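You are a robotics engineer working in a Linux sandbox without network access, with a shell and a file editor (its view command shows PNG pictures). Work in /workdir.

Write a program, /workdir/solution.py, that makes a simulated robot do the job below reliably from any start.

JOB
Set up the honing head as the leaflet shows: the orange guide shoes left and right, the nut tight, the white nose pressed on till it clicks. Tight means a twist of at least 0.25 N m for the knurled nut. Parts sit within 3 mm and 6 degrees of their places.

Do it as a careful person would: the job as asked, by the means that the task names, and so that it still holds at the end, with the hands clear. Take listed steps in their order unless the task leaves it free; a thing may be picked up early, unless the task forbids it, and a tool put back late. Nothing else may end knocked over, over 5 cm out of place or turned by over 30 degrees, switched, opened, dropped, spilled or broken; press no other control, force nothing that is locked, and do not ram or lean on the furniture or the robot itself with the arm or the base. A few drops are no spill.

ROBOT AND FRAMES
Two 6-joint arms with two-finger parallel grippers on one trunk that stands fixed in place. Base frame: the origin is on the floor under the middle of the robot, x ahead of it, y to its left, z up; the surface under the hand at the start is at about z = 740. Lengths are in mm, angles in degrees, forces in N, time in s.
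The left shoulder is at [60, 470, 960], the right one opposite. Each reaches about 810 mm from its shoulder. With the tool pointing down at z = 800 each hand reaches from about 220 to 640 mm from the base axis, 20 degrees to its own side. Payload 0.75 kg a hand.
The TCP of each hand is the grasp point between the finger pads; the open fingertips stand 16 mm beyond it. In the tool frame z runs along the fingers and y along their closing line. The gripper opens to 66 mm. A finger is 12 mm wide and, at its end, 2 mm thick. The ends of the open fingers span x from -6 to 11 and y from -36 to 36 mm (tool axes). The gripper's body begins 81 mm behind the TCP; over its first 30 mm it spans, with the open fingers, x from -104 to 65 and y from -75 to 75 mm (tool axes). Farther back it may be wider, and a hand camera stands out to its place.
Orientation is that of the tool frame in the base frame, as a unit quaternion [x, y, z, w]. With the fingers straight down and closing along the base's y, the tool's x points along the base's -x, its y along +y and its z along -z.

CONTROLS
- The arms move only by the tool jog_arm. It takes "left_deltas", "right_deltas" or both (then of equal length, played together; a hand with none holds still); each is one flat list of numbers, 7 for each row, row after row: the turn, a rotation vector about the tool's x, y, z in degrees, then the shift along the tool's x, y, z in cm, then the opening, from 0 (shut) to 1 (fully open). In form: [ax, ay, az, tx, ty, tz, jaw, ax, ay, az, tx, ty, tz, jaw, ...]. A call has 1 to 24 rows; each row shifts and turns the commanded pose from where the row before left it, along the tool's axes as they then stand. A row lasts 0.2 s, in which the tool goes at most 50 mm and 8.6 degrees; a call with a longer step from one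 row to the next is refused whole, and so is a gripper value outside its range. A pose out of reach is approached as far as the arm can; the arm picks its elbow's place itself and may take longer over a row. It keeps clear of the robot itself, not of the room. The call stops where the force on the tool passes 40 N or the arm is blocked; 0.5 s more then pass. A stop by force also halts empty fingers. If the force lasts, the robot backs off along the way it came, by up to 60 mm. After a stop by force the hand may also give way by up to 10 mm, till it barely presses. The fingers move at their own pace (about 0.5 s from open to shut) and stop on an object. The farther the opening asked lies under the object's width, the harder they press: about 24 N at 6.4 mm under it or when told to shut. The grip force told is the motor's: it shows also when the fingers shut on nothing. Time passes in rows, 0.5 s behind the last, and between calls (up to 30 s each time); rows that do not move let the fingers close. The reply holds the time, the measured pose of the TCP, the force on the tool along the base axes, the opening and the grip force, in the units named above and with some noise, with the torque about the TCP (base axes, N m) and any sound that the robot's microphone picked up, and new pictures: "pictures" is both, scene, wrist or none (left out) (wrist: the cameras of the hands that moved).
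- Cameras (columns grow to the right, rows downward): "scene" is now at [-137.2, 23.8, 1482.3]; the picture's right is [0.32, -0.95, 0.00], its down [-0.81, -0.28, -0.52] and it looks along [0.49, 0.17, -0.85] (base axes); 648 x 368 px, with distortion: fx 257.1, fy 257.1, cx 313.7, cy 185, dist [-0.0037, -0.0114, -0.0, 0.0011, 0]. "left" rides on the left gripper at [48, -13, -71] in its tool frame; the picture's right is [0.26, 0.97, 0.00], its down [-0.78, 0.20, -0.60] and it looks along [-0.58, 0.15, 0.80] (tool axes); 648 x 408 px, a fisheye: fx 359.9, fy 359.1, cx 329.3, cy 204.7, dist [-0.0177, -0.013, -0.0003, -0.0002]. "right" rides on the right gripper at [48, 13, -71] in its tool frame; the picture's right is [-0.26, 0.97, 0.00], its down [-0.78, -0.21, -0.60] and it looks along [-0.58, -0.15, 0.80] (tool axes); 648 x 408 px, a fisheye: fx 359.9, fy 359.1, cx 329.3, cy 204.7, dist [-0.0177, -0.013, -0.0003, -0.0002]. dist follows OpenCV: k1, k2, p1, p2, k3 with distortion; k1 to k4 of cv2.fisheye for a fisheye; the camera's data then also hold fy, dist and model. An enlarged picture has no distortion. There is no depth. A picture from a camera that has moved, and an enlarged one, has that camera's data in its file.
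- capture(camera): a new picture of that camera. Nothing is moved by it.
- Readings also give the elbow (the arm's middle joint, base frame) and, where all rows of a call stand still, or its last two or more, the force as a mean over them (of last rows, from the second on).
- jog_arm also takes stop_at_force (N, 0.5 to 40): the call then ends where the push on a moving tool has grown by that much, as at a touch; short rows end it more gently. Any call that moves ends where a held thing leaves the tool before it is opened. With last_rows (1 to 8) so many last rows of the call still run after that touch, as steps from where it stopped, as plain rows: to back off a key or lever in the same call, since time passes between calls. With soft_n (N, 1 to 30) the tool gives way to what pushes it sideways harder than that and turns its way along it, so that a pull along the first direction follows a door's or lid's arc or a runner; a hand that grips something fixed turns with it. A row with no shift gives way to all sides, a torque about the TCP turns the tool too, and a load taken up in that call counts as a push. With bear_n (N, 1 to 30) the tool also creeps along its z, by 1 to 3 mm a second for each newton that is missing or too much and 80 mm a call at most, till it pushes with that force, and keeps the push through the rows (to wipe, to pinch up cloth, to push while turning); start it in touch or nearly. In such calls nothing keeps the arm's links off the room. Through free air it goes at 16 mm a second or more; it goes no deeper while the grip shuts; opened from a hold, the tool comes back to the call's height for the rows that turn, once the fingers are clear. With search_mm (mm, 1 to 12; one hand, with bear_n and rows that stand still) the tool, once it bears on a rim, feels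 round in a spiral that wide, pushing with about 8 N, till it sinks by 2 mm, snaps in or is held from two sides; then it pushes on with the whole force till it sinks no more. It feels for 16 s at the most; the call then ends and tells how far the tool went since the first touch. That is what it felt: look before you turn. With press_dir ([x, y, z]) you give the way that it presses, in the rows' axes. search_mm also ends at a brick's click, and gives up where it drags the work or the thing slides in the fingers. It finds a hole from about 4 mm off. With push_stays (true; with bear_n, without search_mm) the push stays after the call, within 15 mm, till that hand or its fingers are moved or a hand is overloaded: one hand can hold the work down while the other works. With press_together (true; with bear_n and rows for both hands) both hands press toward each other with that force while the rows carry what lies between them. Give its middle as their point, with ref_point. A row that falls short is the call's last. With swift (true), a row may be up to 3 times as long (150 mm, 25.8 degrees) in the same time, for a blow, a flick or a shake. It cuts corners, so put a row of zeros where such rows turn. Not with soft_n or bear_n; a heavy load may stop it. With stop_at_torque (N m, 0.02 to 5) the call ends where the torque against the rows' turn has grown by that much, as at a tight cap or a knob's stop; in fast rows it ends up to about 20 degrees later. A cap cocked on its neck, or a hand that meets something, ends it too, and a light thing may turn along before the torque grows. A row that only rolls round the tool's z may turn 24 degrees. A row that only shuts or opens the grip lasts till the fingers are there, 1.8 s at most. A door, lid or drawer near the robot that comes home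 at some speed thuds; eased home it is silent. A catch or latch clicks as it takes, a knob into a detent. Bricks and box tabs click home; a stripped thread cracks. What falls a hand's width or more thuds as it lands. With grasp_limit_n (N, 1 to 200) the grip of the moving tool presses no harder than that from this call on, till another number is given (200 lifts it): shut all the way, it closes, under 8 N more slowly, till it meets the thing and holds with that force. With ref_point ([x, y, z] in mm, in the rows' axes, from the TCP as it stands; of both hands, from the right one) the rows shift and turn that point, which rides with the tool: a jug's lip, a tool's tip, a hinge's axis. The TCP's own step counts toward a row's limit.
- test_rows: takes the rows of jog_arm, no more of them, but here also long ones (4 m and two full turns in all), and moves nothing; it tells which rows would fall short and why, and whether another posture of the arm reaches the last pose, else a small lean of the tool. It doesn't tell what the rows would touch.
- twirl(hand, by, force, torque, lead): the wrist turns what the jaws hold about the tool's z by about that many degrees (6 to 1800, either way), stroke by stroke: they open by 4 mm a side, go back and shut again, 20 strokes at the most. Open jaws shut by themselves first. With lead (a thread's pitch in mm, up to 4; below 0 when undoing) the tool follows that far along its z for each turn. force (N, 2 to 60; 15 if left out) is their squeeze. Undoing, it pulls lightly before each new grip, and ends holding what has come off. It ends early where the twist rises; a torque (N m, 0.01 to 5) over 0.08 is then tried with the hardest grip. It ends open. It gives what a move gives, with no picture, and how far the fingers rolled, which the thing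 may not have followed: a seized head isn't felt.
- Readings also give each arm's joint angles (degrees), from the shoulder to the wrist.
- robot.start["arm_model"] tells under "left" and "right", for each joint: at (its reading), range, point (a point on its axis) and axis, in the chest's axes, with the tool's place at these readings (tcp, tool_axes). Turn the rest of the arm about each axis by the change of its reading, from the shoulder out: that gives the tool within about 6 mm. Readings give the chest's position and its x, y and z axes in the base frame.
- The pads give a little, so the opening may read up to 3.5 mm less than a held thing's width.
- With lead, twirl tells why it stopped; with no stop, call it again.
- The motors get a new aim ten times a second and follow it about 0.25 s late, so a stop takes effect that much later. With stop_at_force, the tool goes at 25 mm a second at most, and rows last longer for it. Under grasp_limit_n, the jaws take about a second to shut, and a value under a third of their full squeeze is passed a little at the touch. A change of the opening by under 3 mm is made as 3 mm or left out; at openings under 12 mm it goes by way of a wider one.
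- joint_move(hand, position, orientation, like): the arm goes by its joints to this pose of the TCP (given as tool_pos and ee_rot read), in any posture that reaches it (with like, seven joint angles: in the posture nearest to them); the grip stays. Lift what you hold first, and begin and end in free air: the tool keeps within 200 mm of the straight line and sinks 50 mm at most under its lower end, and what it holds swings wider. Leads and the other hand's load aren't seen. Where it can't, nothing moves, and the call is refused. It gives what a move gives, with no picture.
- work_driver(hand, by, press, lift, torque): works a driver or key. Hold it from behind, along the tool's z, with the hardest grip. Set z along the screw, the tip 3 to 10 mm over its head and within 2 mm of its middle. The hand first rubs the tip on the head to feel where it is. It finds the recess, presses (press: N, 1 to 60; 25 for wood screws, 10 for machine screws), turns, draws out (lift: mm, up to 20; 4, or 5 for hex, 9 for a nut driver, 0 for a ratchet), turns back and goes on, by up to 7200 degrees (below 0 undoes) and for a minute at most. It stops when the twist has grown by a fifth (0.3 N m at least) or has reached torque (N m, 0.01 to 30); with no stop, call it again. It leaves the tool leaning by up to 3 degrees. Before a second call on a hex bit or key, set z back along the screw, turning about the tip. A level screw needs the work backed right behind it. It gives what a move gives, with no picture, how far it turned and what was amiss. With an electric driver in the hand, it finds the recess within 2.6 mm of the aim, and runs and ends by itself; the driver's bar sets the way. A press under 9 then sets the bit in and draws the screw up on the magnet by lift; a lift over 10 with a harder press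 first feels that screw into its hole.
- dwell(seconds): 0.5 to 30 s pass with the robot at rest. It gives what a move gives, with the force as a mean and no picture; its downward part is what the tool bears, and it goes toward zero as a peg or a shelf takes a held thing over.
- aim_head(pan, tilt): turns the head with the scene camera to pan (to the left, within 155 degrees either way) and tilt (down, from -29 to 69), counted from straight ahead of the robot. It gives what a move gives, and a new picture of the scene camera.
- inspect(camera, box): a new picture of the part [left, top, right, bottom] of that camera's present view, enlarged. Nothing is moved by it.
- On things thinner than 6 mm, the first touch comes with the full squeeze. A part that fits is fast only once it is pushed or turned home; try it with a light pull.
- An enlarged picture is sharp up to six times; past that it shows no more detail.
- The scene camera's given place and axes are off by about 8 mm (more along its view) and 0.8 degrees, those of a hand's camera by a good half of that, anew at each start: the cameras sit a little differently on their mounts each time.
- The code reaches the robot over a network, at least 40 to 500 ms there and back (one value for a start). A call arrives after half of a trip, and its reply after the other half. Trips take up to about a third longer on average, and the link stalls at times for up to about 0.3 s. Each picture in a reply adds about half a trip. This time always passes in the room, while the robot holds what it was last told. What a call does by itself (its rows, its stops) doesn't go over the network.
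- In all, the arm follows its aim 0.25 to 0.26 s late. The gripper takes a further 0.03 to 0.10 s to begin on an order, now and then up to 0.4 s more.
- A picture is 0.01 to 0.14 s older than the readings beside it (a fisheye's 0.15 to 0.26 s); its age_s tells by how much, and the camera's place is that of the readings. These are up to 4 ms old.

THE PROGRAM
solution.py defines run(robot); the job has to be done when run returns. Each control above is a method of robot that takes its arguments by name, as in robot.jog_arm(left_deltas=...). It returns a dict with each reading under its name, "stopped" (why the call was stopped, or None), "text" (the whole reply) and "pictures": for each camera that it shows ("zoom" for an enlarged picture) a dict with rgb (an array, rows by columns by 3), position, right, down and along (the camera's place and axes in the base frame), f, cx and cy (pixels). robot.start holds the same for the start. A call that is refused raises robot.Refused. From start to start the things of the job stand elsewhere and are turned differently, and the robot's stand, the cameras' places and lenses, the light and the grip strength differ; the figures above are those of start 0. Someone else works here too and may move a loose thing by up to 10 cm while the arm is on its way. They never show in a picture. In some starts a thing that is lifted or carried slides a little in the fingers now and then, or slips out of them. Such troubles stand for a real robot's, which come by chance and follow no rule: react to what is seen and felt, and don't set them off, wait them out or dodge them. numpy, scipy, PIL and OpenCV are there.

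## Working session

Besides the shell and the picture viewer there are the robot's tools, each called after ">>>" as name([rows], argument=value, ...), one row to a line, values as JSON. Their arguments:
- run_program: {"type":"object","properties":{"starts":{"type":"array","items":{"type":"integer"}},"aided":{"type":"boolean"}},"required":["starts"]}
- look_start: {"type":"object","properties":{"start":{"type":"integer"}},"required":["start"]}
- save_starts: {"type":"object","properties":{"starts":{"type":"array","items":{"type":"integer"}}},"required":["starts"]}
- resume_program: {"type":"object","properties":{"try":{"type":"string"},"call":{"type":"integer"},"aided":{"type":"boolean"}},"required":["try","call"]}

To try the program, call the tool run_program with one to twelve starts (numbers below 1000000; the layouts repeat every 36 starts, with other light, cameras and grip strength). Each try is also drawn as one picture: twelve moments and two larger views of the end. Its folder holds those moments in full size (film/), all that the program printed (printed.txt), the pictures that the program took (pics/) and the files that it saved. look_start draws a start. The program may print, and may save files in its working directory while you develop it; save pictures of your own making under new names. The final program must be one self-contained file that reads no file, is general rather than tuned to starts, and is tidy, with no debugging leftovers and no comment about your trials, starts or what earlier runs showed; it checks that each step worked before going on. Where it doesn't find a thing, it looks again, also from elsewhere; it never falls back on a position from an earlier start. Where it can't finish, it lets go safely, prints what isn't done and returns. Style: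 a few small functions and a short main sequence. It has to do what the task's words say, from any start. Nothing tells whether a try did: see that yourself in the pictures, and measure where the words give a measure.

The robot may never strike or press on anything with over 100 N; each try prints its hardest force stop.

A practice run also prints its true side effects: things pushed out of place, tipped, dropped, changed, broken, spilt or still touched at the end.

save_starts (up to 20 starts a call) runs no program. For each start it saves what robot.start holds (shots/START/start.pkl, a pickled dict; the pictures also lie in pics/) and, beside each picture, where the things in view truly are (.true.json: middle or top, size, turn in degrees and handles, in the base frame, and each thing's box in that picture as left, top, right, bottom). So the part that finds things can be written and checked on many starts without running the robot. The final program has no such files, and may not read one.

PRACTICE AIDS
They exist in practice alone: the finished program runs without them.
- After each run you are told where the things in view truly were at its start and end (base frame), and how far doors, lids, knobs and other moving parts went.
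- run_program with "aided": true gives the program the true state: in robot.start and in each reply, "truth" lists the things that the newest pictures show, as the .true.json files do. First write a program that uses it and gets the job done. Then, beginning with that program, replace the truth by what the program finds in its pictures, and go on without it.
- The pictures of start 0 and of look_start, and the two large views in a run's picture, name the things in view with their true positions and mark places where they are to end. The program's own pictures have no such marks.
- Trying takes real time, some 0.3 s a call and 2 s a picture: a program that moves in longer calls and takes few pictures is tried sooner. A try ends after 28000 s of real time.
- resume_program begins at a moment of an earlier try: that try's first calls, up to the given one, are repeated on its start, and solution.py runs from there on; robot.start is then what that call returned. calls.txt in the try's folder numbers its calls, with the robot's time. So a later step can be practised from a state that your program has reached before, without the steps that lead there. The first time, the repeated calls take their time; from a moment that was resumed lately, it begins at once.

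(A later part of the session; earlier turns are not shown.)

```bash
cd /workdir && cat work.py; cat dbg.py
```

```text
UPRIGHT_TILTS = (25, 30, 35), (0, 10, 18, 40, 45, 50, 55, -10, -20, -30, -40, -45)
FLAT_TILTS = (65, 75, 90, 105, 120, 130, -55, -65, -75, -90, -105, -120, -130)


def survey(cell):
    """Find the fixtures and the parts, and where the hands' cameras truly are."""
    for arm in cell.arms:
        cell.park(arm)
        arm.calibrate()
    for view in HEAD_VIEWS:
        picture = cell.overview(*view)
        fixtures = [search(picture, shape, range(-2 * step, 3 * step, step))
                    for shape, step in ((STAND, 10), (RACK, 5), (HOLDER, 10))]
        if all(T is not None for T in fixtures):
            break
    else:
        raise Trouble("the stand, the rack and the holder aren't all found")
    cell.stand, cell.rack, cell.holder = fixtures
    face = [(-9.3, y, z) for y in (-2, 0, 2) for z in (30, 40, 50)]
    pockets = sorted((cell.rack @ shift(y=y, z=4) for y in POCKETS),
                     key=lambda T: -np.divide(*picture.colour(apply(T, face))[:2]))
    holes = [cell.holder @ shift(y=y, z=4) @ spin(89) for y in HOLES[::-1]]
    for part, T in zip(cell.parts[1:], pockets + holes):
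        part.pose = part.home = T
    for view in HEAD_VIEWS:
        cell.scan(view)
        if all(part.pose is not None for part in cell.parts):
            break
    else:
        raise Trouble("the rings, the nut and the nose aren't all found")
    cell.travel(cell.left, cell.beside(BEARING, 38, 20, 215))
    cell.vantage([cell.left.hand])
    for arm in cell.arms:
        cell.view(arm, apply(cell.stand, [[0, 0, 30], [0, 0, 110]]))


def pick(cell, arm, part, grip):
    """Take a part, looking at it again and again as the hand comes nearer."""
    cell.park(cell.other(arm))
    arm.jaw = part.opening(grip)
    cell.travel(arm, part.pose @ grip @ shift(z=-90))
    slotted = any(apart(part.shape, part.pose, *thing) < 0 for thing in ((RACK, cell.rack), (HOLDER, cell.holder)))
    sighted = cell.orient(arm, part.middle)
    cell.look(arm, part, 8 if slotted and sighted else 25)
    arm.move(part.pose @ grip @ shift(z=-36))
    cell.look(arm, part, 6)
    arm.move(shift(z=10) @ part.pose @ grip)
    arm.settle(shift(z=9) @ part.pose @ grip, 1.2, 3)
    arm.lower(part.pose @ grip, 3.5)
    cell.look(arm, part, 4)
    arm.settle(part.pose @ grip, 1.0, 1.5)
    held = inv(arm.hand) @ part.pose
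    arm.grip(0)
    if not -4.5 < arm.width - part.across(grip) < 1.5:
        raise Trouble(f"the fingers missed the {part.name}")
    arm.held = held
    if slotted:
        arm.rise(shift(z=30) @ arm.hand, 6)
    arm.move(shift(z=20 if slotted else 35) @ arm.hand, stride=8)
    if not cell.look_held(arm, part):
        raise Trouble(f"the {part.name} isn't seen in the fingers")


def release(arm, opening):
    arm.unload()
    arm.grip(opening)
    arm.held = None
    arm.rise(shift(z=12) @ arm.hand, 6)
    arm.move(shift(z=40) @ arm.hand, 15)


def over(cell, part, z, held=None):
    """The left hand's pose that holds the part over its seat, at a height over the table."""
    grip = inv(cell.left.held if held is None else held)
    T = cell.stand @ shift(z=z - part.seat[2, 3]) @ part.seat
    if part.round:
        T = T @ spin(BEARING - heading((T @ grip)[:, 2]))
    return T @ grip


def seat_grips(cell, part):
    """The grips with which the left hand can bring the part to its seat."""
    def room(grip):
        return min(10, cell.left.room(*[over(cell, part, part.entry + z, inv(grip)) for z in (35, 0, -25)]))
    if part.round:
        return [part.grip(turn, 30) for turn in range(0, 360, 15)]
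    grips = [part.grip(turn, tilt) for turn in range(0, 360, 90) for tilt in (25, 30, 35, 40)]
    return [max(grips, key=lambda grip: room(grip) + 0.1 * lean(grip))]


def easiest(cell, part, T, tilts):
    """The arm, the pose of the part and the grip that get at it most easily, and how easily."""
    ways = [(arm, twin, grip) for twin in part.twins(T) for grip in part.grips(twin, tilts) for arm in cell.arms
            if tilts is FLAT_TILTS or PALM.lowest(grip) > 12.5]
    return max(((way, cell.ease(way[0], part, *way[1:]) + 0.05 * (lean(way[2]) - 150)) for way in ways),
               key=lambda pair: pair[1], default=(None, -200))


def free_place(cell, arm, part):
    """Where an arm can stand the part that it holds for the left hand to take; failing that, lay it for a better grip."""
    grip, grips = inv(arm.held), seat_grips(cell, part)
    roll = heading(grip[:, 2]) if part.round else 90 * round(heading(grip[:, 2]) / 90)
    spots = sorted(product(range(280, 480, 25), range(-270, 131, 25)), key=lambda xy: size(np.subtract(xy, (370, -20))))
    spots = [np.r_[xy, TABLE] for xy in spots
             if min(apart(part.shape, shift(*xy, TABLE), *thing) for thing in cell.things(part)) > 40]
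    lying = pitch(90) @ spin(-roll)
    for attitude, places, next_ease in ((np.eye(4), spots, lambda T: max(cell.ease(cell.left, part, T, g) for g in grips)),
                                        (lying, spots[::4], lambda T: easiest(cell, part, T, (50, -45))[1]),
                                        (lying, spots, lambda T: 20)):
        for place in places:
            poses = [part.resting(spin(yaw) @ attitude, place) for yaw in range(0, 360, 15)]
            poses = [(T, cell.ease(arm, part, T, grip)) for T in poses if lean(T @ grip) > 121]
            T, ease = best((T, min(ease, next_ease(T))) for T, ease in poses if ease > 6)
            if ease > 6:
                return T
    raise Trouble(f"there is no free place for the {part.name}")


def set_down(cell, arm, part):
    """Put the part that is in the hand on the table, at a free place."""
    cell.park(cell.other(arm))
    place = free_place(cell, arm, part)
    cell.travel(arm, shift(z=25) @ place @ inv(arm.held), part)
    cell.look_held(arm, part)
    goal = place @ inv(arm.held)
    arm.move(shift(z=10) @ goal)
    if arm.lower(shift(z=-18) @ goal, 2.5, arm.held[:3, 3]):
        raise Trouble(f"the table isn't felt under the {part.name}")
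    part.pose = shift(*gap(place, arm.hand @ arm.held)[:2]) @ place
    release(arm, part.opening(inv(arm.held), 10))


def fetch(cell, part):
    """Get the part into the left hand, after standing it where that hand can take it if need be."""
    grips = seat_grips(cell, part)
    for _ in range(5):
        T = part.pose = part.twins(part.pose)[0]
        grip, ease = best((grip, cell.ease(cell.left, part, T, grip) - 0.02 * abs(heading((T @ grip)[:, 2]) - BEARING))
                          for grip in grips)
        if ease > 3 and lean(T) < 15:
            return pick(cell, cell.left, part, grip)
        ways = []
        for tilts in (*UPRIGHT_TILTS, FLAT_TILTS):
            ways.append(easiest(cell, part, T, tilts))
            if ways[-1][1] > 2:
                break
        way, ease = best(ways)
        if ease < -10:
            break
        arm, part.pose, grip = way
        pick(cell, arm, part, grip)
        set_down(cell, arm, part)
    raise Trouble(f"the hands can't get at the {part.name}")


def thread(cell, part):
    """Bring the part that is in the left hand over its seat, and its lower end down past the rim."""
    left, entry = cell.left, part.entry
    top = max([NECK_TOP] + [other.seat[2, 3] + other.shape.height for other in cell.parts if other.seated])
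    cell.travel(left, over(cell, part, top + 20), part)
    cell.vantage([over(cell, part, entry + z) for z in (50, 0, -35)])
    cell.watch(part)
    for attempt in range(10):
        left.move(over(cell, part, entry + 7))
        cell.watch(part)
        tip = apply(left.held, part.tip)
        nudge = shift(*polar(0.25 * max(attempt - 2, 0) ** 0.8, 137 * attempt)[0])
        left.lower(nudge @ over(cell, part, entry + 2), 3, tip)
        left.settle(nudge @ over(cell, part, entry + 1.8), 0.35, 1.3, tip)
        left.lower(nudge @ over(cell, part, entry - 5.5), 2.5, tip)
        cell.watch(part)
        off = apply(inv(cell.stand @ part.seat) @ part.pose, part.tip) - part.tip
        if size(off[:2]) < 2.5 and off[2] + part.seat[2, 3] < entry - 3:
            return
    raise Trouble(f"the {part.name} doesn't go in")


def let_down(cell, part):
    """Lower the threaded part as far as the fingers can go along, and let it go."""
    left = cell.left
    opening = part.opening(inv(left.held), 5)
    lowest = THREAD_TOP - 1 if part.shape is NUT else part.seat[2, 3] + 1
    depth = next((z for z in np.arange(lowest, part.entry) if cell.clearance(over(cell, part, z), opening, part) > 2.5),
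                 part.entry)
    left.lower(over(cell, part, depth), 6, apply(left.held, part.tip), 10)
    release(left, opening)


def inspect_seat(cell, part):
    """Look from two sides how far over its seat the part stands; None if it isn't there."""
    left, aside = cell.left, cell.beside(BEARING, 80, 20, 185)
    left.jaw = 66
    if size(left.hand[:3, 3] - aside[:3, 3]) > 150:
        cell.travel(left, aside)
    else:
        left.move(aside)
    if size((cell.right.hand - cell.stand)[:2, 3]) > 230:
        cell.vantage([shift(z=z) @ cell.beside(BEARING, 0, 25, 110) for z in (-60, 0, 80)] + [aside])
    return cell.height_over_seat(part, cell.arms)


def press(cell, part, force):
    """Push the part down by its top, with the edge of the shut fingertips."""
    left, edge = cell.left, [5, 0, 0]
    top = apply(part.pose, part.shape.cloud[part.shape.cloud[:, 2] > part.shape.height - 0.3])
    point = top[np.argmax(top[:, 2])] if part.shape in (BLACK, RED, NUT) else top.mean(0)
    goal = aim(BEARING, 25, point) @ shift(*np.negative(edge))
    left.grip(0)
    cell.travel(left, shift(z=14) @ goal)
    cell.view(left, [point])
    left.settle(shift(z=4) @ goal, 0.8, 2, edge)
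    left.lower(shift(z=-4) @ goal, 2.5, edge)
    left.jog([], 20, bear_n=force, soft_n=3, press_dir=(-left.read[2, :3]).tolist())
    left.jog(rows_between(left.command, shift(z=40 + 2 * force) @ left.command, 15))
    left.move(shift(z=max(0, TABLE + 200 - left.hand[2, 3])) @ left.hand)


def wrench(arm, way):
    """Turn on a seated nut in small steps along the way; gives the greatest twist that is felt."""
    peak = 0
    for A, B in zip(way, way[1:]):
        arm.jog([arm.reading_for(B) @ inv(arm.reading_for(A)) @ arm.command])
        peak = max(peak, arm.roll_torque)
        if peak > 0.55:
            break
    return peak


def tighten(cell, nut):
    """Run the nut down its thread, a quarter turn with each grip, and pull it tight."""
    left, z, stiff, peak = cell.left, THREAD_TOP, False, 0

    def arc(start, end, step):
        return [cell.beside(azimuth, 0, 32, z + 5.5) for azimuth in np.arange(start, end + step / 2, step)]
    cell.park(cell.right)
    left.jaw = 54
    cell.travel(left, shift(z=15) @ arc(5, 5, 1)[0])
    for stroke in range(30):
        height = cell.height_over_seat(nut, [left])
        if height is not None:
            z = np.clip(RING_TOP + height + 0.3, RING_TOP, z + 0.3)
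        left.settle(arc(5, 5, 1)[0], 1.5, 1.5)
        left.grip(0)
        if abs(left.width - nut.width) > 4:
            raise Trouble("the fingers missed the nut")
        if z < RING_TOP + 1.5 and (stiff or stroke > 19):
            peak = wrench(left, arc(5, -47, -4))
        else:
            try:
                left.sweep(arc(-2.5, -85, -7.5), stop_at_torque=0.3)
                stiff = False
            except Stopped:
                stiff = True
        left.grip(54)
        if peak > 0.35:
            left.move(shift(z=70) @ left.hand, 15)
            return
        left.sweep(arc(heading(left.hand[:, 2]) + 7.5, 0, 7.5) + arc(5, 5, 1))
    raise Trouble("the nut doesn't get tight")


def drive_home(cell, part):
    """See that the part on the stand is home, and press it there if it isn't. The nut is home on its thread."""
    limit = 2.2 + (THREAD_TOP - RING_TOP if part.shape is NUT else 0)
    for force in (20, 25, 30, None) if part.shape is NOSE else (5, 10, 15, None):
        height = inspect_seat(cell, part)
        if height is None:
            raise Trouble(f"the {part.name} isn't seen on the stand")
        clicked = any("snap" in sound or "click" in sound for sound in cell.left.heard)
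        if height < limit and (clicked or part.shape is not NOSE):
            return
        if force:
            press(cell, part, force)
    raise Trouble(f"the {part.name} doesn't go home")


def let_go(cell, part):
    """Put down what a hand still holds, and draw the hands up."""
    for arm in cell.arms:
        try:
            if arm.held is not None:
                part.pose = arm.hand @ arm.held
                arm.jog([], 3)
                if arm.width > 4:
                    set_down(cell, arm, part)
        except Trouble:
            if arm.width > 4:
                arm.lower(shift(z=TABLE - arm.hand[2, 3]) @ arm.hand, 6)
        arm.held = None
        arm.grip(min(66, arm.width + 12))
        arm.jog(rows_between(arm.command, shift(z=max(0, TABLE + 190 - arm.hand[2, 3])) @ arm.command, 20))


def recover(cell, part):
    """After a slip or a miss, see where the part has got to; True if it is on the stand."""
    let_go(cell, part)
    last, hidden = part.pose, part.shape is SPRING
    by_stand = size((part.middle - cell.stand[:3, 3])[:2]) < 60
    if by_stand and not hidden and inspect_seat(cell, part) is not None:
        return True
    part.pose = last
    if cell.find(part):
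        return False
    if by_stand and hidden:
        return True
    raise Trouble(f"the {part.name} isn't found")


def mount(cell, part):
    """Put one part in its place. The spring can't be seen there; the cone's height tells that it is in."""
    cell.before = cell.scan()
    for attempt in range(8):
        try:
            if attempt == 0 or not recover(cell, part):
                fetch(cell, part)
                cell.left.heard.clear()
                thread(cell, part)
                let_down(cell, part)
            if part.shape is not SPRING:
                drive_home(cell, part)
            if part.shape is NUT:
                tighten(cell, part)
            part.pose, part.seated = cell.stand @ part.seat, True
            return
        except Trouble as trouble:
            print(f"At the {part.name}: {trouble}.")
    let_go(cell, part)
    raise Trouble(f"the {part.name} can't be put in its place")


def run(robot):
    cell = Cell(robot)
    try:
        survey(cell)
        for part in cell.parts:
            mount(cell, part)
    except Trouble as trouble:
        print(f"Giving up: {trouble}.")
    missing = [part.name for part in cell.parts if not part.seated]
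    print("Not fitted: " + ", ".join(missing) if missing else "The honing head is set up.")
    for arm in cell.arms:
        with suppress(Trouble):
            cell.park(arm)


import time, pickle, os
import builtins
_out = open('log.txt', 'w', buffering=1)
say = builtins.print
def print(*a): builtins.print(*a, file=_out)
np.set_printoptions(precision=2, suppress=True, linewidth=200)
_locate, _count = locate, [0]
def overlay(pic, items):
    im = (255 * (pic.rgb / 255) ** 0.7).astype(np.uint8)
    for (shape, T, others), c in zip(items, [(255, 0, 255), (0, 255, 255), (255, 255, 0)] * 5):
        P, _ = pic.visible(shape, T, others)
        for u in pic.project(apply(T, P))[0] if len(P) else []:
            cv2.circle(im, tuple(int(a) for a in np.round(u * 16)), 13, c, -1, cv2.LINE_AA, 4)
    return im
def locate(pictures, shape, guess, about, information, radius, others=(), turns=(0,), depths=(0,)):
    t = time.process_time()
    T, score = _locate(pictures, shape, guess, about, information, radius, others, turns, depths)
    _count[0] += 1
    name = next((k for k, v in globals().items() if v is shape), 'HEAD' if isinstance(shape, Assembly) else '?')
    print(f'  L{_count[0]} {name} s={score:.2f} r={radius:.0f} d={apply(T @ inv(guess), about) - about} w={np.degrees(gap(guess, T)[3:])} {time.process_time() - t:.1f}s')
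    pickle.dump(dict(name=name, T=T, guess=guess, members=[(next(k for k, v in globals().items() if v is a), b) for a, b in getattr(shape, 'members', [])], pics=[dict(T=p.T, k=p.k, h=int(p.rgb.sum()), cover=[(getattr(a, 'width', None), b) for a, b in p.cover]) for p in pictures],
                     others=[(next(k for k, v in globals().items() if v is a), b) for a, b in others]), open(f'L{_count[0]:03d}.pkl', 'wb'))
    for k, pic in enumerate(pictures):
        cv2.imwrite(f'L{_count[0]:03d}{"abc"[k]}.jpg', overlay(pic, [(shape, T, others)])[..., ::-1], [1, 88])
    return T, score
_jog = Arm.jog
VERBOSE = [False]
LOG = []
def jog(self, path, hold=2, **options):
    c0, r0, s0 = self.command, self.read, self.slack
    try: r = _jog(self, path, hold, **options)
    except Stopped as e:
        print(f"    {self.side[0]} #{self.robot.n} STOPPED at {self.hand[:3, 3].round(1)} F {self.reply[self.side + '_wrist_force']} w {self.width}", e); raise
    for l in r['text'].splitlines():
        if l.startswith('heard'): print('   HEARD', self.robot.n, l)
    c = (path or [c0])[-1]
    LOG.append(dict(side=self.side, t=r['t'], c0=c0, c=c, r0=r0, read=self.read, q=self.joints, s0=s0, n=len(path), F=r[self.side + '_wrist_force'], M=r[self.side + '_moment'], w=self.width))
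    if r['stopped'] or VERBOSE[0]:
        print(f"    {self.side[0]} #{self.robot.n} at {self.hand[:3, 3].round(1)} cmd {gap(c0, c)[:3].round(1)} s {(self.slack / PLAY).round(1)} F {r[self.side + '_wrist_force']} {self.push} w {self.width}", r['stopped'] or '')
    return r
Arm.jog = jog
_settle = Arm.settle
def settle(self, goal, *a, **k):
    t = self.reply['t']; n = self.robot.n
    ok = _settle(self, goal, *a, **k)
    g = gap(self.hand, goal)
    print(f"  settle {self.side[0]} {ok} calls {self.robot.n - n} #{self.robot.n} miss {g[:3]} {np.degrees(g[3:]).round(1)} q {self.joints.round()}")
    return ok
Arm.settle = settle
_lower = Arm.lower
def lower(self, goal, *a, **k):
    n = self.robot.n
    ok = _lower(self, goal, *a, **k)
    g = gap(self.hand, goal)
    print(f"  lower {self.side[0]} {ok} calls {self.robot.n - n} #{self.robot.n} miss {g[:3]} {np.degrees(g[3:]).round(1)} push {self.push}")
    return ok
Arm.lower = lower
class Counting:
    def __init__(s, robot): s._r = robot; s.n = 0; s.start = robot.start; s.Refused = robot.Refused; s.truth = {}
    def __getattr__(s, name):
        def f(**k):
            s.n += 1
            r = getattr(s._r, name)(**k); s.last = r
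            return r
        return f
def truth(robot, name):
    t = robot.start['truth']
    return [x for x in (t if isinstance(t, list) else t['things']) if x['name'] == name]
def plain(o):
    return {k: v for k, v in o.__dict__.items() if v is None or isinstance(v, (np.ndarray, float, int, bool, str))}
def checkpoint(cell, tag):
    st = {k: v for k, v in cell.robot.start.items() if k != 'pictures'}
    st['pictures'] = {k: {a: b for a, b in v.items() if a != 'rgb'} for k, v in cell.robot.start['pictures'].items()}
    d = dict(n=cell.robot.n, start=st, cell=plain(cell), arms=[plain(a) for a in cell.arms], parts=[plain(p) for p in cell.parts])
    pickle.dump(d, open(f'ck_{tag}.pkl', 'wb')); print('CHECKPOINT', tag, 'call', cell.robot.n, 't', cell.robot.last['t'] if 't' in cell.robot.last else '')
def restore(robot, blob):
    import base64, zlib
    d = pickle.loads(zlib.decompress(base64.b64decode(blob)))
    now = robot.start; robot.start = d['start']; robot.n = d['n']
    cell = Cell(robot); cell.__dict__.update(d['cell'])
    for a, s in zip(cell.arms, d['arms']): a.__dict__.update(s); a.reply = now
    for q, p in zip(cell.parts, d['parts']):
        q.pose, q.fixture, q.seated = p['pose'], p['fixture'], p['seated']
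    return cell
_init, _k = Picture.__init__, [0]
def init(self, data):
    _init(self, data); self.k = _k[0]; _k[0] += 1
Picture.__init__ = init
_fs = fingers_shape
def fingers_shape(width):
    s = _fs(width); s.width = width; return s

import traceback
def desc(T): return f"{T[:3,3].round(1)} az {heading(T[:,2]):.0f} t {180-lean(T):.0f} {'low' if T[2,0]<0 else 'up'}"
CELL = [None]
def traced(f, before=None, after=None):
    def g(*a, **k):
        n = CELL[0].robot.n if CELL[0] else 0
        if before: print(f'>{f.__name__} #{n}', before(*a, **k))
        t = time.process_time()
        r = f(*a, **k)
        if after: print(f'<{f.__name__} #{CELL[0].robot.n}', after(r, *a, **k), f'{time.process_time() - t:.0f}s')
        return r
    return g
pick = traced(pick, lambda c, a, p, g: f"{p.name} {a.side} part {p.middle.round(1)} lean {lean(p.pose):.0f} hand {desc(p.pose @ g)} g{180 - lean(g):.0f} e{c.ease(a, p, p.pose, g):.0f}",
              lambda r, c, a, p, g: f"w {a.width} F {a.reply[a.side + '_grasp_force']} held {inv(a.held)[:3, 3]} {np.degrees(gap(g, inv(a.held))[3:])}")
free_place = traced(free_place, None, lambda T, c, a, p: f"{T[:3, 3].round()} lean {lean(T):.0f} hand {desc(T @ inv(a.held))}")
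set_down = traced(set_down, None, lambda r, c, a, p: p.middle)
thread = traced(thread, lambda c, p: p.name, lambda r, c, p: '')
press = traced(press, lambda c, p, f: f"{p.name} {f}")
wrench = traced(wrench, None, lambda r, a, w: f"{r:.2f}")
Cell.height_over_seat = traced(Cell.height_over_seat, None, lambda r, c, p, arms: f"{p.name} {r} {gap(c.stand @ p.seat, p.pose)[:3]} lean {lean(p.pose):.1f}")
def _w(r, c, p):
    g = gap(c.stand @ p.seat, p.pose); return f"{apply(inv(c.stand @ p.seat) @ p.pose, p.tip) - p.tip - [0, 0, p.entry - p.seat[2, 3]]} {np.degrees(g[3:5])}"
Cell.watch = traced(Cell.watch, None, _w)
Cell.find = traced(Cell.find, lambda c, p: f"{p.name} {p.middle}", lambda r, c, p: f"{r} {p.middle} lean {lean(p.pose):.0f}")
Cell.scan = traced(Cell.scan, None, lambda r, c, *a: [None if p.pose is None else p.pose[:2, 3].round().tolist() for p in c.parts if p.colour and not p.seated])
changes = traced(changes, None, lambda r, a, b: [p[:2].round().tolist() for p in r])
def _s(r, picture, part, place, others):
    _count[0] += 1; T = r[0]
    cv2.imwrite(f'S{_count[0]:03d}.jpg', overlay(picture, [(part.shape, T, others)])[..., ::-1], [1, 88])
    pickle.dump(dict(k=CELL[0].parts.index(part), place=place, home=part.home, T=T, pics=[dict(T=picture.T, k=picture.k, h=int(picture.rgb.sum()), cover=[(getattr(a, 'width', None), b) for a, b in picture.cover])],
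                     others=[(next(k for k, v in globals().items() if v is a), b) for a, b in others]), open(f'S{_count[0]:03d}.pkl', 'wb'))
    return f"S{_count[0]} place {place.round()} sure {r[1]:.2f} at {apply(T, part.shape.middle).round()} lean {lean(T):.0f}"
spot = traced(spot, None, _s)
_mount = mount
def mount(cell, part):
    print('MOUNT', part.name, cell.robot.n); _mount(cell, part); checkpoint(cell, f'done{cell.parts.index(part)}')
_cinit = Cell.__init__
def cinit(self, robot):
    CELL[0] = self; _cinit(self, robot)
Cell.__init__ = cinit
_run = run
def run(robot):
    VERBOSE[0] = True
    try: _run(Counting(robot))
    except Exception:
        print('CRASH', traceback.format_exc()); raise
    finally:
        _out.flush(); say(''.join(l for l in open('log.txt') if l.startswith(('At the', 'Giving', 'Not fitted', 'The honing', 'FORCED'))), 'calls', CELL[0].robot.n)
```

```bash
cd /workdir && ls runs | tail -8; for s in 7 9; do echo == $s; d=$(ls -d runs/027_start$s); ls $d | grep -v '^[LS][0-9]' | head -30; grep -E '^(MOUNT|At the|<height|<wrench|>press|   HEARD|Giving|<find|<spot|<changes)' $d/log.txt | cut -c1-200; done
```

```text
026_start1
026_start2
026_start4
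026_start7
027_start0
027_start5
027_start7
027_start9
== 7
calls.txt
ck_done0.pkl
ck_done1.pkl
ck_done10.pkl
ck_done11.pkl
ck_done2.pkl
ck_done3.pkl
ck_done4.pkl
ck_done5.pkl
ck_done6.pkl
ck_done7.pkl
ck_done8.pkl
ck_done9.pkl
film
film.png
log.txt
pics
printed.txt
solution.py
MOUNT black ring 18
At the black ring: the black ring isn't where it was.
<changes #36 [[370.0, 245.0]] 0s
<spot #39 S12 place [370. 245. 740.] sure 0.85 at [356. 292. 747.] lean 0 15s
<find #39 True [356.15 291.96 747.38] lean 0 17s
<height_over_seat #98 black ring None [0. 0. 0.] lean 0.0 4s
At the black ring: the black ring isn't seen on the stand.
<height_over_seat #105 black ring None [0. 0. 0.] lean 0.0 4s
<changes #111 [[628.0, 64.0], [394.0, 205.0]] 0s
<spot #114 S33 place [628.  64. 740.] sure 0.58 at [668.   3. 762.] lean 33 17s
<spot #118 S34 place [394. 205. 740.] sure 0.18 at [457. 174. 765.] lean 67 16s
<spot #122 S35 place [539.  57. 740.] sure 0.38 at [486.  35. 764.] lean 60 11s
<spot #125 S36 place [539.  57. 852.] sure 0.84 at [538.  57. 847.] lean 9 17s
<find #125 True [537.63  56.75 846.81] lean 9 63s
<height_over_seat #181 black ring -1.0626751804554715 [-0.65  0.44 -1.06] lean 1.0 4s
MOUNT guide shoe 181
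<height_over_seat #288 guide shoe -0.08073782721726275 [-0.11  0.54 -0.08] lean 0.9 2s
MOUNT guide shoe 288
<height_over_seat #379 guide shoe 0.16155438703833624 [-0.5  -0.81  0.16] lean 0.7 3s
MOUNT stone 379
<height_over_seat #488 stone -0.24380920747762502 [ 0.17 -0.58 -0.24] lean 0.4 2s
MOUNT stone 488
At the stone: the stone isn't where it was.
<changes #557 [[588.0, -89.0], [361.0, -97.0]] 0s
<spot #560 S134 place [361. -97. 740.] sure 0.64 at [349. -99. 780.] lean 28 22s
<spot #568 S136 place [588. -89. 740.] sure 0.74 at [558. -11. 753.] lean 66 23s
<spot #575 S137 place [361. -97. 740.] sure 0.86 at [352. -96. 770.] lean 0 22s
<find #575 True [352.13 -96.33 769.86] lean 0 68s
At the stone: the stone isn't where it was.
<changes #600 [[588.0, -89.0], [361.0, -98.0]] 0s
<spot #603 S141 place [361. -98. 740.] sure 0.80 at [368. -99. 762.] lean 23 22s
<spot #611 S143 place [588. -89. 740.] sure 0.47 at [559.  -8. 750.] lean 67 22s
<spot #618 S144 place [361. -98. 740.] sure 0.86 at [352. -97. 770.] lean 0 21s
<find #618 True [351.69 -96.51 769.8 ] lean 0 67s
At the stone: the stone isn't where it was.
<changes #634 [[588.0, -89.0], [361.0, -98.0]] 0s
<spot #637 S146 place [361. -98. 740.] sure 0.84 at [366. -99. 764.] lean 22 19s
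<spot #645 S148 place [588. -89. 740.] sure 0.44 at [552. -20. 757.] lean 85 17s
<spot #652 S149 place [361. -98. 740.] sure 0.85 at [352. -96. 769.] lean 1 19s
<find #652 True [352.07 -96.22 769.42] lean 1 57s
<height_over_seat #716 stone -0.1335715612722197 [-0.37 -0.36 -0.13] lean 0.8 2s
MOUNT stone 716
<height_over_seat #817 stone -0.2994621094106833 [-0.2  -0.18 -0.3 ] lean 1.0 2s
MOUNT stone 817
<height_over_seat #917 stone 0.24701745818742893 [-0.49 -0.1   0.25] lean 0.4 2s
MOUNT spring 917
MOUNT feed cone 976
<height_over_seat #1043 feed cone 0.52119384706441 [-0.11 -0.25  0.52] lean 0.2 2s
MOUNT red ring 1043
<height_over_seat #1093 red ring 0.2992059746201221 [-0.24 -0.02  0.3 ] lean 0.4 2s
MOUNT nut 1093
<height_over_seat #1180 nut 6.012719949743996 [-0.49  0.42  6.01] lean 1.0 2s
<height_over_seat #1186 nut 5.603208734363079 [0.04 0.6  5.6 ] lean 0.8 1s
<height_over_seat #1192 nut 5.597543636280648 [0.41 0.35 5.6 ] lean 0.5 1s
<height_over_seat #1198 nut 5.28503625191604 [0.26 0.33 5.29] lean 0.6 1s
<height_over_seat #1204 nut 4.879256009931282 [0.31 0.37 4.88] lean 0.6 1s
<height_over_seat #1209 nut 4.296766265907081 [0.81 0.46 4.3 ] lean 0.4 1s
<height_over_seat #1217 nut 4.129306827502205 [0.27 0.37 4.13] lean 0.7 1s
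<height_over_seat #1222 nut 3.7082603412774233 [0.31 0.35 3.71] lean 0.5 1s
<height_over_seat #1227 nut 3.2953115224778458 [0.28 0.25 3.3 ] lean 0.5 1s
<height_over_seat #1233 nut 2.8335081522866403 [0.45 0.31 2.83] lean 0.5 1s
<height_over_seat #1239 nut 2.553861290322743 [0.21 0.28 2.55] lean 0.5 1s
<height_over_seat #1247 nut 2.2021606004192336 [0.06 0.03 2.2 ] lean 0.4 1s
<height_over_seat #1253 nut 1.8093397699459501 [0.12 0.06 1.81] lean 0.4 1s
<height_over_seat #1259 nut 1.4829958707476862 [-0.02  0.03  1.48] lean 0.4 1s
<height_over_seat #1265 nut 1.1319888138833676 [-0.09  0.01  1.13] lean 0.4 1s
<height_over_seat #1271 nut 0.8258851891096128 [-0.24 -0.25  0.83] lean 0.4 1s
<height_over_seat #1277 nut 0.49206060489188985 [-0.39 -0.29  0.49] lean 0.6 1s
<height_over_seat #1283 nut -0.11891901375042835 [ 0.26 -0.16 -0.12] lean 0.2 1s
<height_over_seat #1289 nut -0.01240509477577234 [-0.55 -0.32 -0.01] lean 0.5 1s
<wrench #1292 0.56 0s
MOUNT nose 1294
<height_over_seat #1386 nose 1.4223089087197422 [-0.35 -0.42  1.42] lean 0.1 3s
>press #1386 nose 20
   HEARD 1398 heard: snap
<height_over_seat #1403 nose 0.24767929673259914 [-0.45 -0.03  0.25] lean 0.6 3s
== 9
calls.txt
ck_done0.pkl
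ck_done1.pkl
ck_done10.pkl
ck_done11.pkl
ck_done2.pkl
ck_done3.pkl
ck_done4.pkl
ck_done5.pkl
ck_done6.pkl
ck_done7.pkl
ck_done8.pkl
ck_done9.pkl
film
film.png
log.txt
pics
printed.txt
solution.py
MOUNT black ring 17
<height_over_seat #86 black ring -0.967957984889722 [-0.37 -0.42 -0.97] lean 0.6 4s
MOUNT guide shoe 86
At the guide shoe: stopped in row 6 (left hand): the held thing left the tool; the commanded pose is now the measured one.
<changes #169 [[602.0, -258.0], [356.0, 52.0]] 0s
<spot #172 S36 place [356.  52. 740.] sure 0.78 at [351.  54. 773.] lean 1 25s
<spot #181 S38 place [ 602. -258.  740.] sure 0.50 at [ 582. -248.  779.] lean 67 22s
<spot #189 S39 place [356.  52. 740.] sure 0.66 at [351.  54. 774.] lean 1 23s
<spot #195 S41 place [ 602. -258.  740.] sure 0.47 at [ 581. -232.  779.] lean 17 21s
<find #195 True [351.41  54.25 772.84] lean 1 94s
<height_over_seat #260 guide shoe -0.10284508025188188 [-0.46  0.82 -0.1 ] lean 0.8 3s
MOUNT guide shoe 260
<height_over_seat #356 guide shoe 0.33448589021531916 [-0.01 -0.51  0.33] lean 0.4 3s
MOUNT stone 356
At the stone: stopped in row 9 (left hand): the held thing left the tool; the commanded pose is now the measured one.
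<changes #439 [[600.0, -209.0], [269.0, 25.0]] 0s
<spot #442 S93 place [269.  25. 740.] sure 0.91 at [275.  33. 749.] lean 91 20s
<find #442 True [274.26  32.79 749.38] lean 89 21s
<height_over_seat #575 stone -0.053237707631524245 [-0.02 -0.02 -0.05] lean 0.3 2s
MOUNT stone 575
At the stone: the stone isn't where it was.
<changes #635 [[599.0, -164.0], [356.0, 45.0]] 0s
<spot #638 S131 place [356.  45. 740.] sure 0.93 at [353.  52. 775.] lean 0 21s
<find #638 True [353.33  52.39 774.56] lean 0 22s
<height_over_seat #705 stone None [0. 0. 0.] lean 0.0 2s
At the stone: the stone isn't seen on the stand.
<height_over_seat #712 stone None [0. 0. 0.] lean 0.0 2s
<changes #718 [[672.0, 53.0], [599.0, -164.0]] 0s
<spot #721 S154 place [672.  53. 740.] sure 0.50 at [615.   9. 774.] lean 49 21s
<spot #727 S156 place [ 599. -164.  740.] sure 0.53 at [ 605. -216.  784.] lean 58 20s
<spot #732 S157 place [572.  50. 740.] sure 0.18 at [594. 101. 767.] lean 60 16s
<spot #735 S158 place [551.  62. 852.] sure 0.54 at [510.  44. 871.] lean 78 17s
<spot #739 S159 place [672.  53. 740.] sure 0.31 at [705.  11. 751.] lean 78 20s
<spot #744 S161 place [ 599. -164.  740.] sure 0.52 at [ 568. -133.  782.] lean 14 17s
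<spot #749 S162 place [572.  50. 740.] sure 0.34 at [553.  -9. 779.] lean 8 17s
<spot #753 S163 place [551.  62. 852.] sure 0.73 at [532.  22. 857.] lean 23 19s
<find #753 True [532.33  22.36 857.33] lean 23 147s
At the stone: the stone isn't where it was.
<height_over_seat #766 stone 0.057510357607270635 [-0.61 -0.91  0.06] lean 0.8 2s
<height_over_seat #769 stone 0.07099663505766785 [-0.6  -0.89  0.07] lean 0.7 2s
MOUNT stone 769
<height_over_seat #881 stone -1.7309649874093793 [ 0.37 -0.73 -1.73] lean 1.5 2s
MOUNT stone 881
At the stone: the stone isn't where it was.
<changes #951 [[599.0, -120.0], [358.0, 51.0]] 0s
<spot #954 S203 place [358.  51. 740.] sure 0.64 at [361.  56. 771.] lean 9 17s
<spot #960 S205 place [ 599. -120.  740.] sure 0.53 at [ 607. -109.  751.] lean 91 19s
<spot #965 S206 place [358.  51. 740.] sure 0.60 at [358.  10. 781.] lean 29 20s
<spot #971 S208 place [ 599. -120.  740.] sure 0.55 at [676. -87. 755.] lean 49 19s
<find #971 True [360.95  55.6  770.69] lean 9 76s
At the stone: the stone isn't where it was.
<changes #984 [[599.0, -120.0], [358.0, 51.0]] 0s
<spot #987 S210 place [358.  51. 740.] sure 0.65 at [360.  51. 764.] lean 31 19s
<spot #993 S212 place [ 599. -120.  740.] sure 0.49 at [ 607. -106.  747.] lean 80 20s
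<spot #998 S213 place [358.  51. 740.] sure 0.65 at [363.  -2. 765.] lean 30 21s
<spot #1004 S215 place [ 599. -120.  740.] sure 0.51 at [663. -89. 769.] lean 49 20s
<find #1004 True [359.74  50.5  763.84] lean 31 82s
At the stone: the stone isn't where it was.
<changes #1023 [[599.0, -120.0], [358.0, 51.0]] 0s
<spot #1026 S217 place [358.  51. 740.] sure 0.63 at [361.  56. 771.] lean 12 23s
<spot #1032 S219 place [ 599. -120.  740.] sure 0.44 at [ 607. -104.  748.] lean 87 22s
<spot #1037 S220 place [358.  51. 740.] sure 0.54 at [357.  -1. 783.] lean 34 23s
<spot #1043 S222 place [ 599. -120.  740.] sure 0.56 at [586. -94. 776.] lean 86 22s
<find #1043 True [361.32  55.75 771.35] lean 12 91s
At the stone: the stone isn't where it was.
<changes #1056 [[598.0, -120.0], [358.0, 50.0]] 0s
<spot #1059 S224 place [358.  50. 740.] sure 0.70 at [363.  58. 767.] lean 11 23s
<spot #1065 S226 place [ 598. -120.  740.] sure 0.46 at [ 607. -127.  745.] lean 95 21s
<spot #1070 S227 place [358.  50. 740.] sure 0.58 at [361.   2. 774.] lean 26 25s
<spot #1076 S229 place [ 598. -120.  740.] sure 0.50 at [666. -88. 765.] lean 50 22s
<find #1076 True [362.83  58.04 767.45] lean 11 93s
At the stone: the stone isn't where it was.
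<changes #1089 [[598.0, -120.0], [358.0, 51.0]] 0s
<spot #1092 S231 place [358.  51. 740.] sure 0.68 at [362.  58. 769.] lean 11 25s
<spot #1098 S233 place [ 598. -120.  740.] sure 0.47 at [ 607. -109.  751.] lean 73 23s
<spot #1103 S234 place [358.  51. 740.] sure 0.61 at [357.  -2. 762.] lean 37 23s
<spot #1109 S236 place [ 598. -120.  740.] sure 0.52 at [676. -94. 755.] lean 47 22s
<find #1109 True [362.38  57.54 769.36] lean 11 95s
At the stone: the stone isn't where it was.
<changes #1122 [[599.0, -120.0], [358.0, 51.0]] 0s
<spot #1125 S238 place [358.  51. 740.] sure 0.66 at [357.  50. 770.] lean 29 22s
<spot #1131 S240 place [ 599. -120.  740.] sure 0.50 at [ 607. -122.  748.] lean 97 20s
<spot #1136 S241 place [358.  51. 740.] sure 0.62 at [362.  -9. 770.] lean 21 20s
<spot #1142 S243 place [ 599. -120.  740.] sure 0.53 at [673. -96. 760.] lean 51 20s
<find #1142 True [357.34  50.2  769.55] lean 29 83s
At the stone: the stone isn't where it was.
<changes #1161 [[599.0, -119.0], [358.0, 51.0]] 0s
<spot #1164 S245 place [358.  51. 740.] sure 0.65 at [361.  56. 771.] lean 10 22s
<spot #1170 S247 place [ 599. -119.  740.] sure 0.50 at [ 606. -112.  755.] lean 95 19s
<spot #1175 S248 place [358.  51. 740.] sure 0.61 at [357.  -3. 761.] lean 36 20s
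<spot #1181 S250 place [ 599. -119.  740.] sure 0.53 at [677. -87. 755.] lean 49 20s
<find #1181 True [361.21  55.58 770.63] lean 10 83s
<height_over_seat #1234 stone -0.4011503299184369 [-0.5   0.06 -0.4 ] lean 0.8 2s
MOUNT spring 1234
MOUNT feed cone 1301
<height_over_seat #1371 feed cone 0.5260911104268189 [ 0.39 -0.23  0.53] lean 0.1 2s
MOUNT red ring 1371
<height_over_seat #1435 red ring -0.04556764128983559 [-0.68 -0.27 -0.05] lean 0.2 3s
MOUNT nut 1435
<height_over_seat #1494 nut 5.74212407854634 [0.09 0.79 5.74] lean 1.3 3s
<height_over_seat #1500 nut 5.396600166431085 [0.44 0.65 5.4 ] lean 0.6 1s
<height_over_seat #1507 nut 5.277624943122191 [0.79 0.56 5.28] lean 0.2 1s
<height_over_seat #1514 nut 4.850811540589007 [0.83 0.59 4.85] lean 0.3 1s
<height_over_seat #1520 nut 4.535818096440153 [0.86 0.62 4.54] lean 0.4 1s
<height_over_seat #1526 nut 3.9854680251092987 [1.01 0.65 3.99] lean 0.3 1s
<height_over_seat #1534 nut 3.615059377891953 [1.1  0.63 3.62] lean 0.1 1s
<height_over_seat #1542 nut 3.372339507359925 [0.85 0.62 3.37] lean 0.2 1s
<height_over_seat #1547 nut 2.9078678841108285 [0.9  0.68 2.91] lean 0.3 1s
<height_over_seat #1553 nut 2.5582962274038437 [0.96 0.64 2.56] lean 0.2 1s
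<height_over_seat #1558 nut 2.336497477568514 [0.68 0.6  2.34] lean 0.4 1s
<height_over_seat #1563 nut 1.8934642576909937 [0.89 0.67 1.89] lean 0.4 1s
<height_over_seat #1572 nut 1.6152041046991599 [0.63 0.61 1.62] lean 0.4 1s
<height_over_seat #1578 nut 1.1204378617599104 [0.72 0.57 1.12] lean 0.2 1s
<height_over_seat #1583 nut 0.8789477855258383 [0.6  0.64 0.88] lean 0.4 1s
<height_over_seat #1589 nut 0.31517462361182425 [1.25 0.6  0.32] lean 0.2 1s
<height_over_seat #1595 nut 0.09919174838728395 [0.75 0.47 0.1 ] lean 0.4 1s
<height_over_seat #1601 nut -0.27325905275540663 [ 0.66  0.52 -0.27] lean 0.3 1s
<height_over_seat #1606 nut -0.41915584217065316 [ 0.61  0.48 -0.42] lean 0.3 1s
<wrench #1621 0.50 0s
MOUNT nose 1623
<height_over_seat #1728 nose 1.5108872869637935 [-0.22  0.47  1.51] lean 0.2 3s
>press #1728 nose 20
   HEARD 1744 heard: snap
<height_over_seat #1749 nose 0.33494499700043434 [-0.24  0.53  0.33] lean 0.4 3s
```

```bash
cd /workdir && cat dev.py; cat v/f3.py
```

```text
import json,glob,pickle,sys
from PIL import Image
for f in ('kin.py','vis.py','shapes.py'): exec(open('/workdir/'+f).read())
np.set_printoptions(precision=2,suppress=True,linewidth=200)
def loadpic(p):
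    d=json.load(open(p.replace('.png','.json')));d['rgb']=np.array(Image.open(p).convert('RGB'));return Picture(d)
def draw(pic,items,up=1,others=()):
    im=cv2.resize(pic.rgb,None,fx=up,fy=up,interpolation=cv2.INTER_CUBIC)
    for (shape,T),c in zip(items,[(255,0,255),(0,255,255),(255,255,0),(0,255,0)]*5):
        P,_=pic.visible(shape,T,[o for o in list(items)+list(others) if o[1] is not T])
        if len(P):
            for u in (pic.project(apply(T,P))[0]+0.5)*up-0.5: cv2.circle(im,tuple(np.round(u*16).astype(int)),12,c,-1,cv2.LINE_AA,4)
    return im
def sheet(out,ims,cols=3,scale=1):
    ims=[cv2.resize(i,None,fx=scale,fy=scale,interpolation=cv2.INTER_AREA) for i in ims]
    h=max(i.shape[0] for i in ims);w=max(i.shape[1] for i in ims);M=np.zeros((h*((len(ims)+cols-1)//cols),w*cols,3),np.uint8)
    for k,i in enumerate(ims): M[k//cols*h:k//cols*h+i.shape[0],k%cols*w:k%cols*w+i.shape[1]]=i
    Image.fromarray(M).save(out)
def fitdims(build,dims,free,views,widths=(6,4,3,2,1.5,1,1),info=None,prior=1.0):
    """views: list of [picture,T]; joint fit of poses and dims"""
    dims=dict(dims);info=belief(30,10) if info is None else info
    for width in widths:
      for it in range(2):
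        n=len(free)+6*len(views);H=np.zeros((n,n));g=np.zeros(n);H[:len(free),:len(free)]=np.eye(len(free))/prior**2;sc=[]
        for i,(pic,T) in enumerate(views):
            kw=getattr(pic,'kw',{})
            if i==0 or kw: S=build(**{**dims,**kw});Sd=[build(**{**dims,**kw,k:dims[k]+0.004}) for k in free]
            eye=apply(inv(T),pic.T[:3,3]);P,t=S.edges(eye);W=apply(T,P)
            keep=pic.inside(pic.project(W)[0])&~S.hides(eye,P,-0.12)
            for o,at in pic.cover: keep&=~o.hides(apply(inv(at),pic.T[:3,3]),apply(inv(at),W),0.3)
            D=[(s.edges(eye)[0][keep]-P[keep])/0.004@T[:3,:3].T if len(s.edges(eye)[0])==len(P) else 0*P[keep] for s in Sd]
            W=W[keep];px,v=pic.project(W);N=pic.normals(W,t[keep]@T[:3,:3].T);miss,st=pic.steps(px,N,int(2.5*width)+4)
            like=st*np.exp(-.5*(miss/width)**2);sh=like/(like.sum(1,keepdims=True)+.15)
            sl=(np.c_[N,-(N*v[:,:2]).sum(1)/v[:,2]]*pic.f/v[:,2:])@pic.T[:3,:3].T
            J=np.c_[np.array([(d*sl).sum(1) for d in D]).reshape(len(free),len(W)).T,sl,np.cross(W-T[:3,3],sl)]
            ix=np.r_[np.arange(len(free)),len(free)+6*i+np.arange(6)]
            H[np.ix_(ix,ix)]+=(J.T*sh.sum(1))@J/width**2;g[ix]+=J.T@(sh*miss).sum(1)/width**2
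            H[np.ix_(ix[-6:],ix[-6:])]+=info
            sc.append((st*np.exp(-.5*(miss/1.5)**2)).max(1).mean())
        x=np.linalg.solve(H,g)*1.3
        for k,d in zip(free,x): dims[k]+=d
        for i,v in enumerate(views): v[1]=twist(x[len(free)+6*i:][:6],v[1][:3,3])@v[1]
    print({k:round(float(v),2) for k,v in dims.items()},np.array(sc))
    return dims
def fitmulti(build,dims,free,groups,widths=(4,3,2,1.5,1,1,1),prior=1.0,its=2):
    """groups: list of [pictures,T,others]; one pose for each group"""
    dims=dict(dims);info=belief(30,10);nf=len(free)
    for width in widths:
      for it in range(its):
        n=nf+6*len(groups);H=np.zeros((n,n));g=np.zeros(n);H[:nf,:nf]=np.eye(nf)/prior**2;sc=[]
        S=build(**dims);Sd=[build(**{**dims,k:dims[k]+0.002}) for k in free]
        for i,(pics,T,others) in enumerate(groups):
          ix=np.r_[np.arange(nf),nf+6*i+np.arange(6)];H[np.ix_(ix[-6:],ix[-6:])]+=info
          for pic in pics:
            eye=apply(inv(T),pic.T[:3,3]);P,t=S.edges(eye);W=apply(T,P)
            keep=pic.inside(pic.project(W)[0])&~S.hides(eye,P,-0.12)
            for o,at in [*pic.cover,*others]: keep&=~o.hides(apply(inv(at),pic.T[:3,3]),apply(inv(at),W),0.3)
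            D=[(s.edges(eye)[0][keep]-P[keep])/0.002@T[:3,:3].T if len(s.edges(eye)[0])==len(P) else 0*P[keep] for s in Sd]
            W=W[keep];px,v=pic.project(W);N=pic.normals(W,t[keep]@T[:3,:3].T);miss,st=pic.steps(px,N,int(2.5*width)+4)
            like=st*np.exp(-.5*(miss/width)**2);sh=like/(like.sum(1,keepdims=True)+.15)
            sl=(np.c_[N,-(N*v[:,:2]).sum(1)/v[:,2]]*pic.f/v[:,2:])@pic.T[:3,:3].T
            J=np.c_[np.array([(d*sl).sum(1) for d in D]).reshape(nf,len(W)).T,sl,np.cross(W-T[:3,3],sl)]
            H[np.ix_(ix,ix)]+=(J.T*sh.sum(1))@J/width**2;g[ix]+=J.T@(sh*miss).sum(1)/width**2
            sc.append((st*np.exp(-.5*(miss/1.5)**2)).max(1).mean())
        x=np.linalg.solve(H,g)*1.3
        for k,d in zip(free,x): dims[k]+=d
        for i,v in enumerate(groups): v[1]=twist(x[nf+6*i:][:6],v[1][:3,3])@v[1]
    print({k:round(float(v),2) for k,v in dims.items()},np.array(sc))
    return dims
def loadfit(run,n):
    """pictures, pose, others of a locate call"""
    d=pickle.load(open(f'{run}/L{n:03d}.pkl','rb')); files=sorted(glob.glob(run+'/pics/*_zoom.png'),key=lambda f:int(f.split('/')[-1].split('_')[0])); pics=[]
    for q in d['pics']:
        p=loadpic(files[q['k']+1]) if 'h' not in q else next(p for p in (loadpic(f) for f in files[q['k']:q['k']+3]) if int(p.rgb.sum())==q['h']); p.T=q['T']; p.cover=[(PALM if w is None else fingers_shape(w),T) for w,T in q['cover']]; pics.append(p)
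    return [pics,d['T'],[(globals()[a],T) for a,T in d['others']]]
def loadrec(run,q):
    files=sorted(glob.glob(run+'/pics/*_zoom.png'),key=lambda f:int(f.split('/')[-1].split('_')[0]))
    p=next(p for p in (loadpic(f) for f in files[max(0,q['k']-1):q['k']+3]) if int(p.rgb.sum())==q['h']); p.T=q['T']; p.cover=[(PALM if w is None else fingers_shape(w),T) for w,T in q['cover']]
    return p
exec(open('/workdir/dev.py').read())
exec(open('/workdir/part.py').read())
import time
if __name__=='__main__':
  parts=make_parts()
  for s in map(int,sys.argv[1:]):
    run=f'runs/026_start{s}'; D=pickle.load(open(run+'/drops.pkl','rb')); ims=[]; prev=None
    for d in D:
        part=parts[d['k']]
        ov=loadrec(run,d['pics'][2])
        if prev is not None:
            pl=changes(prev,ov); im=ov.rgb.copy()
            for p in pl: cv2.circle(im,tuple(int(a) for a in ov.project([p+[0,0,10]])[0][0]),16,(255,0,255),1)
            ims.append(im); print(s,part.name,np.round(pl)[:,:2].tolist() if pl else [])
        prev=ov
    sheet(f'v/c{s}.png',ims,3,1)
```

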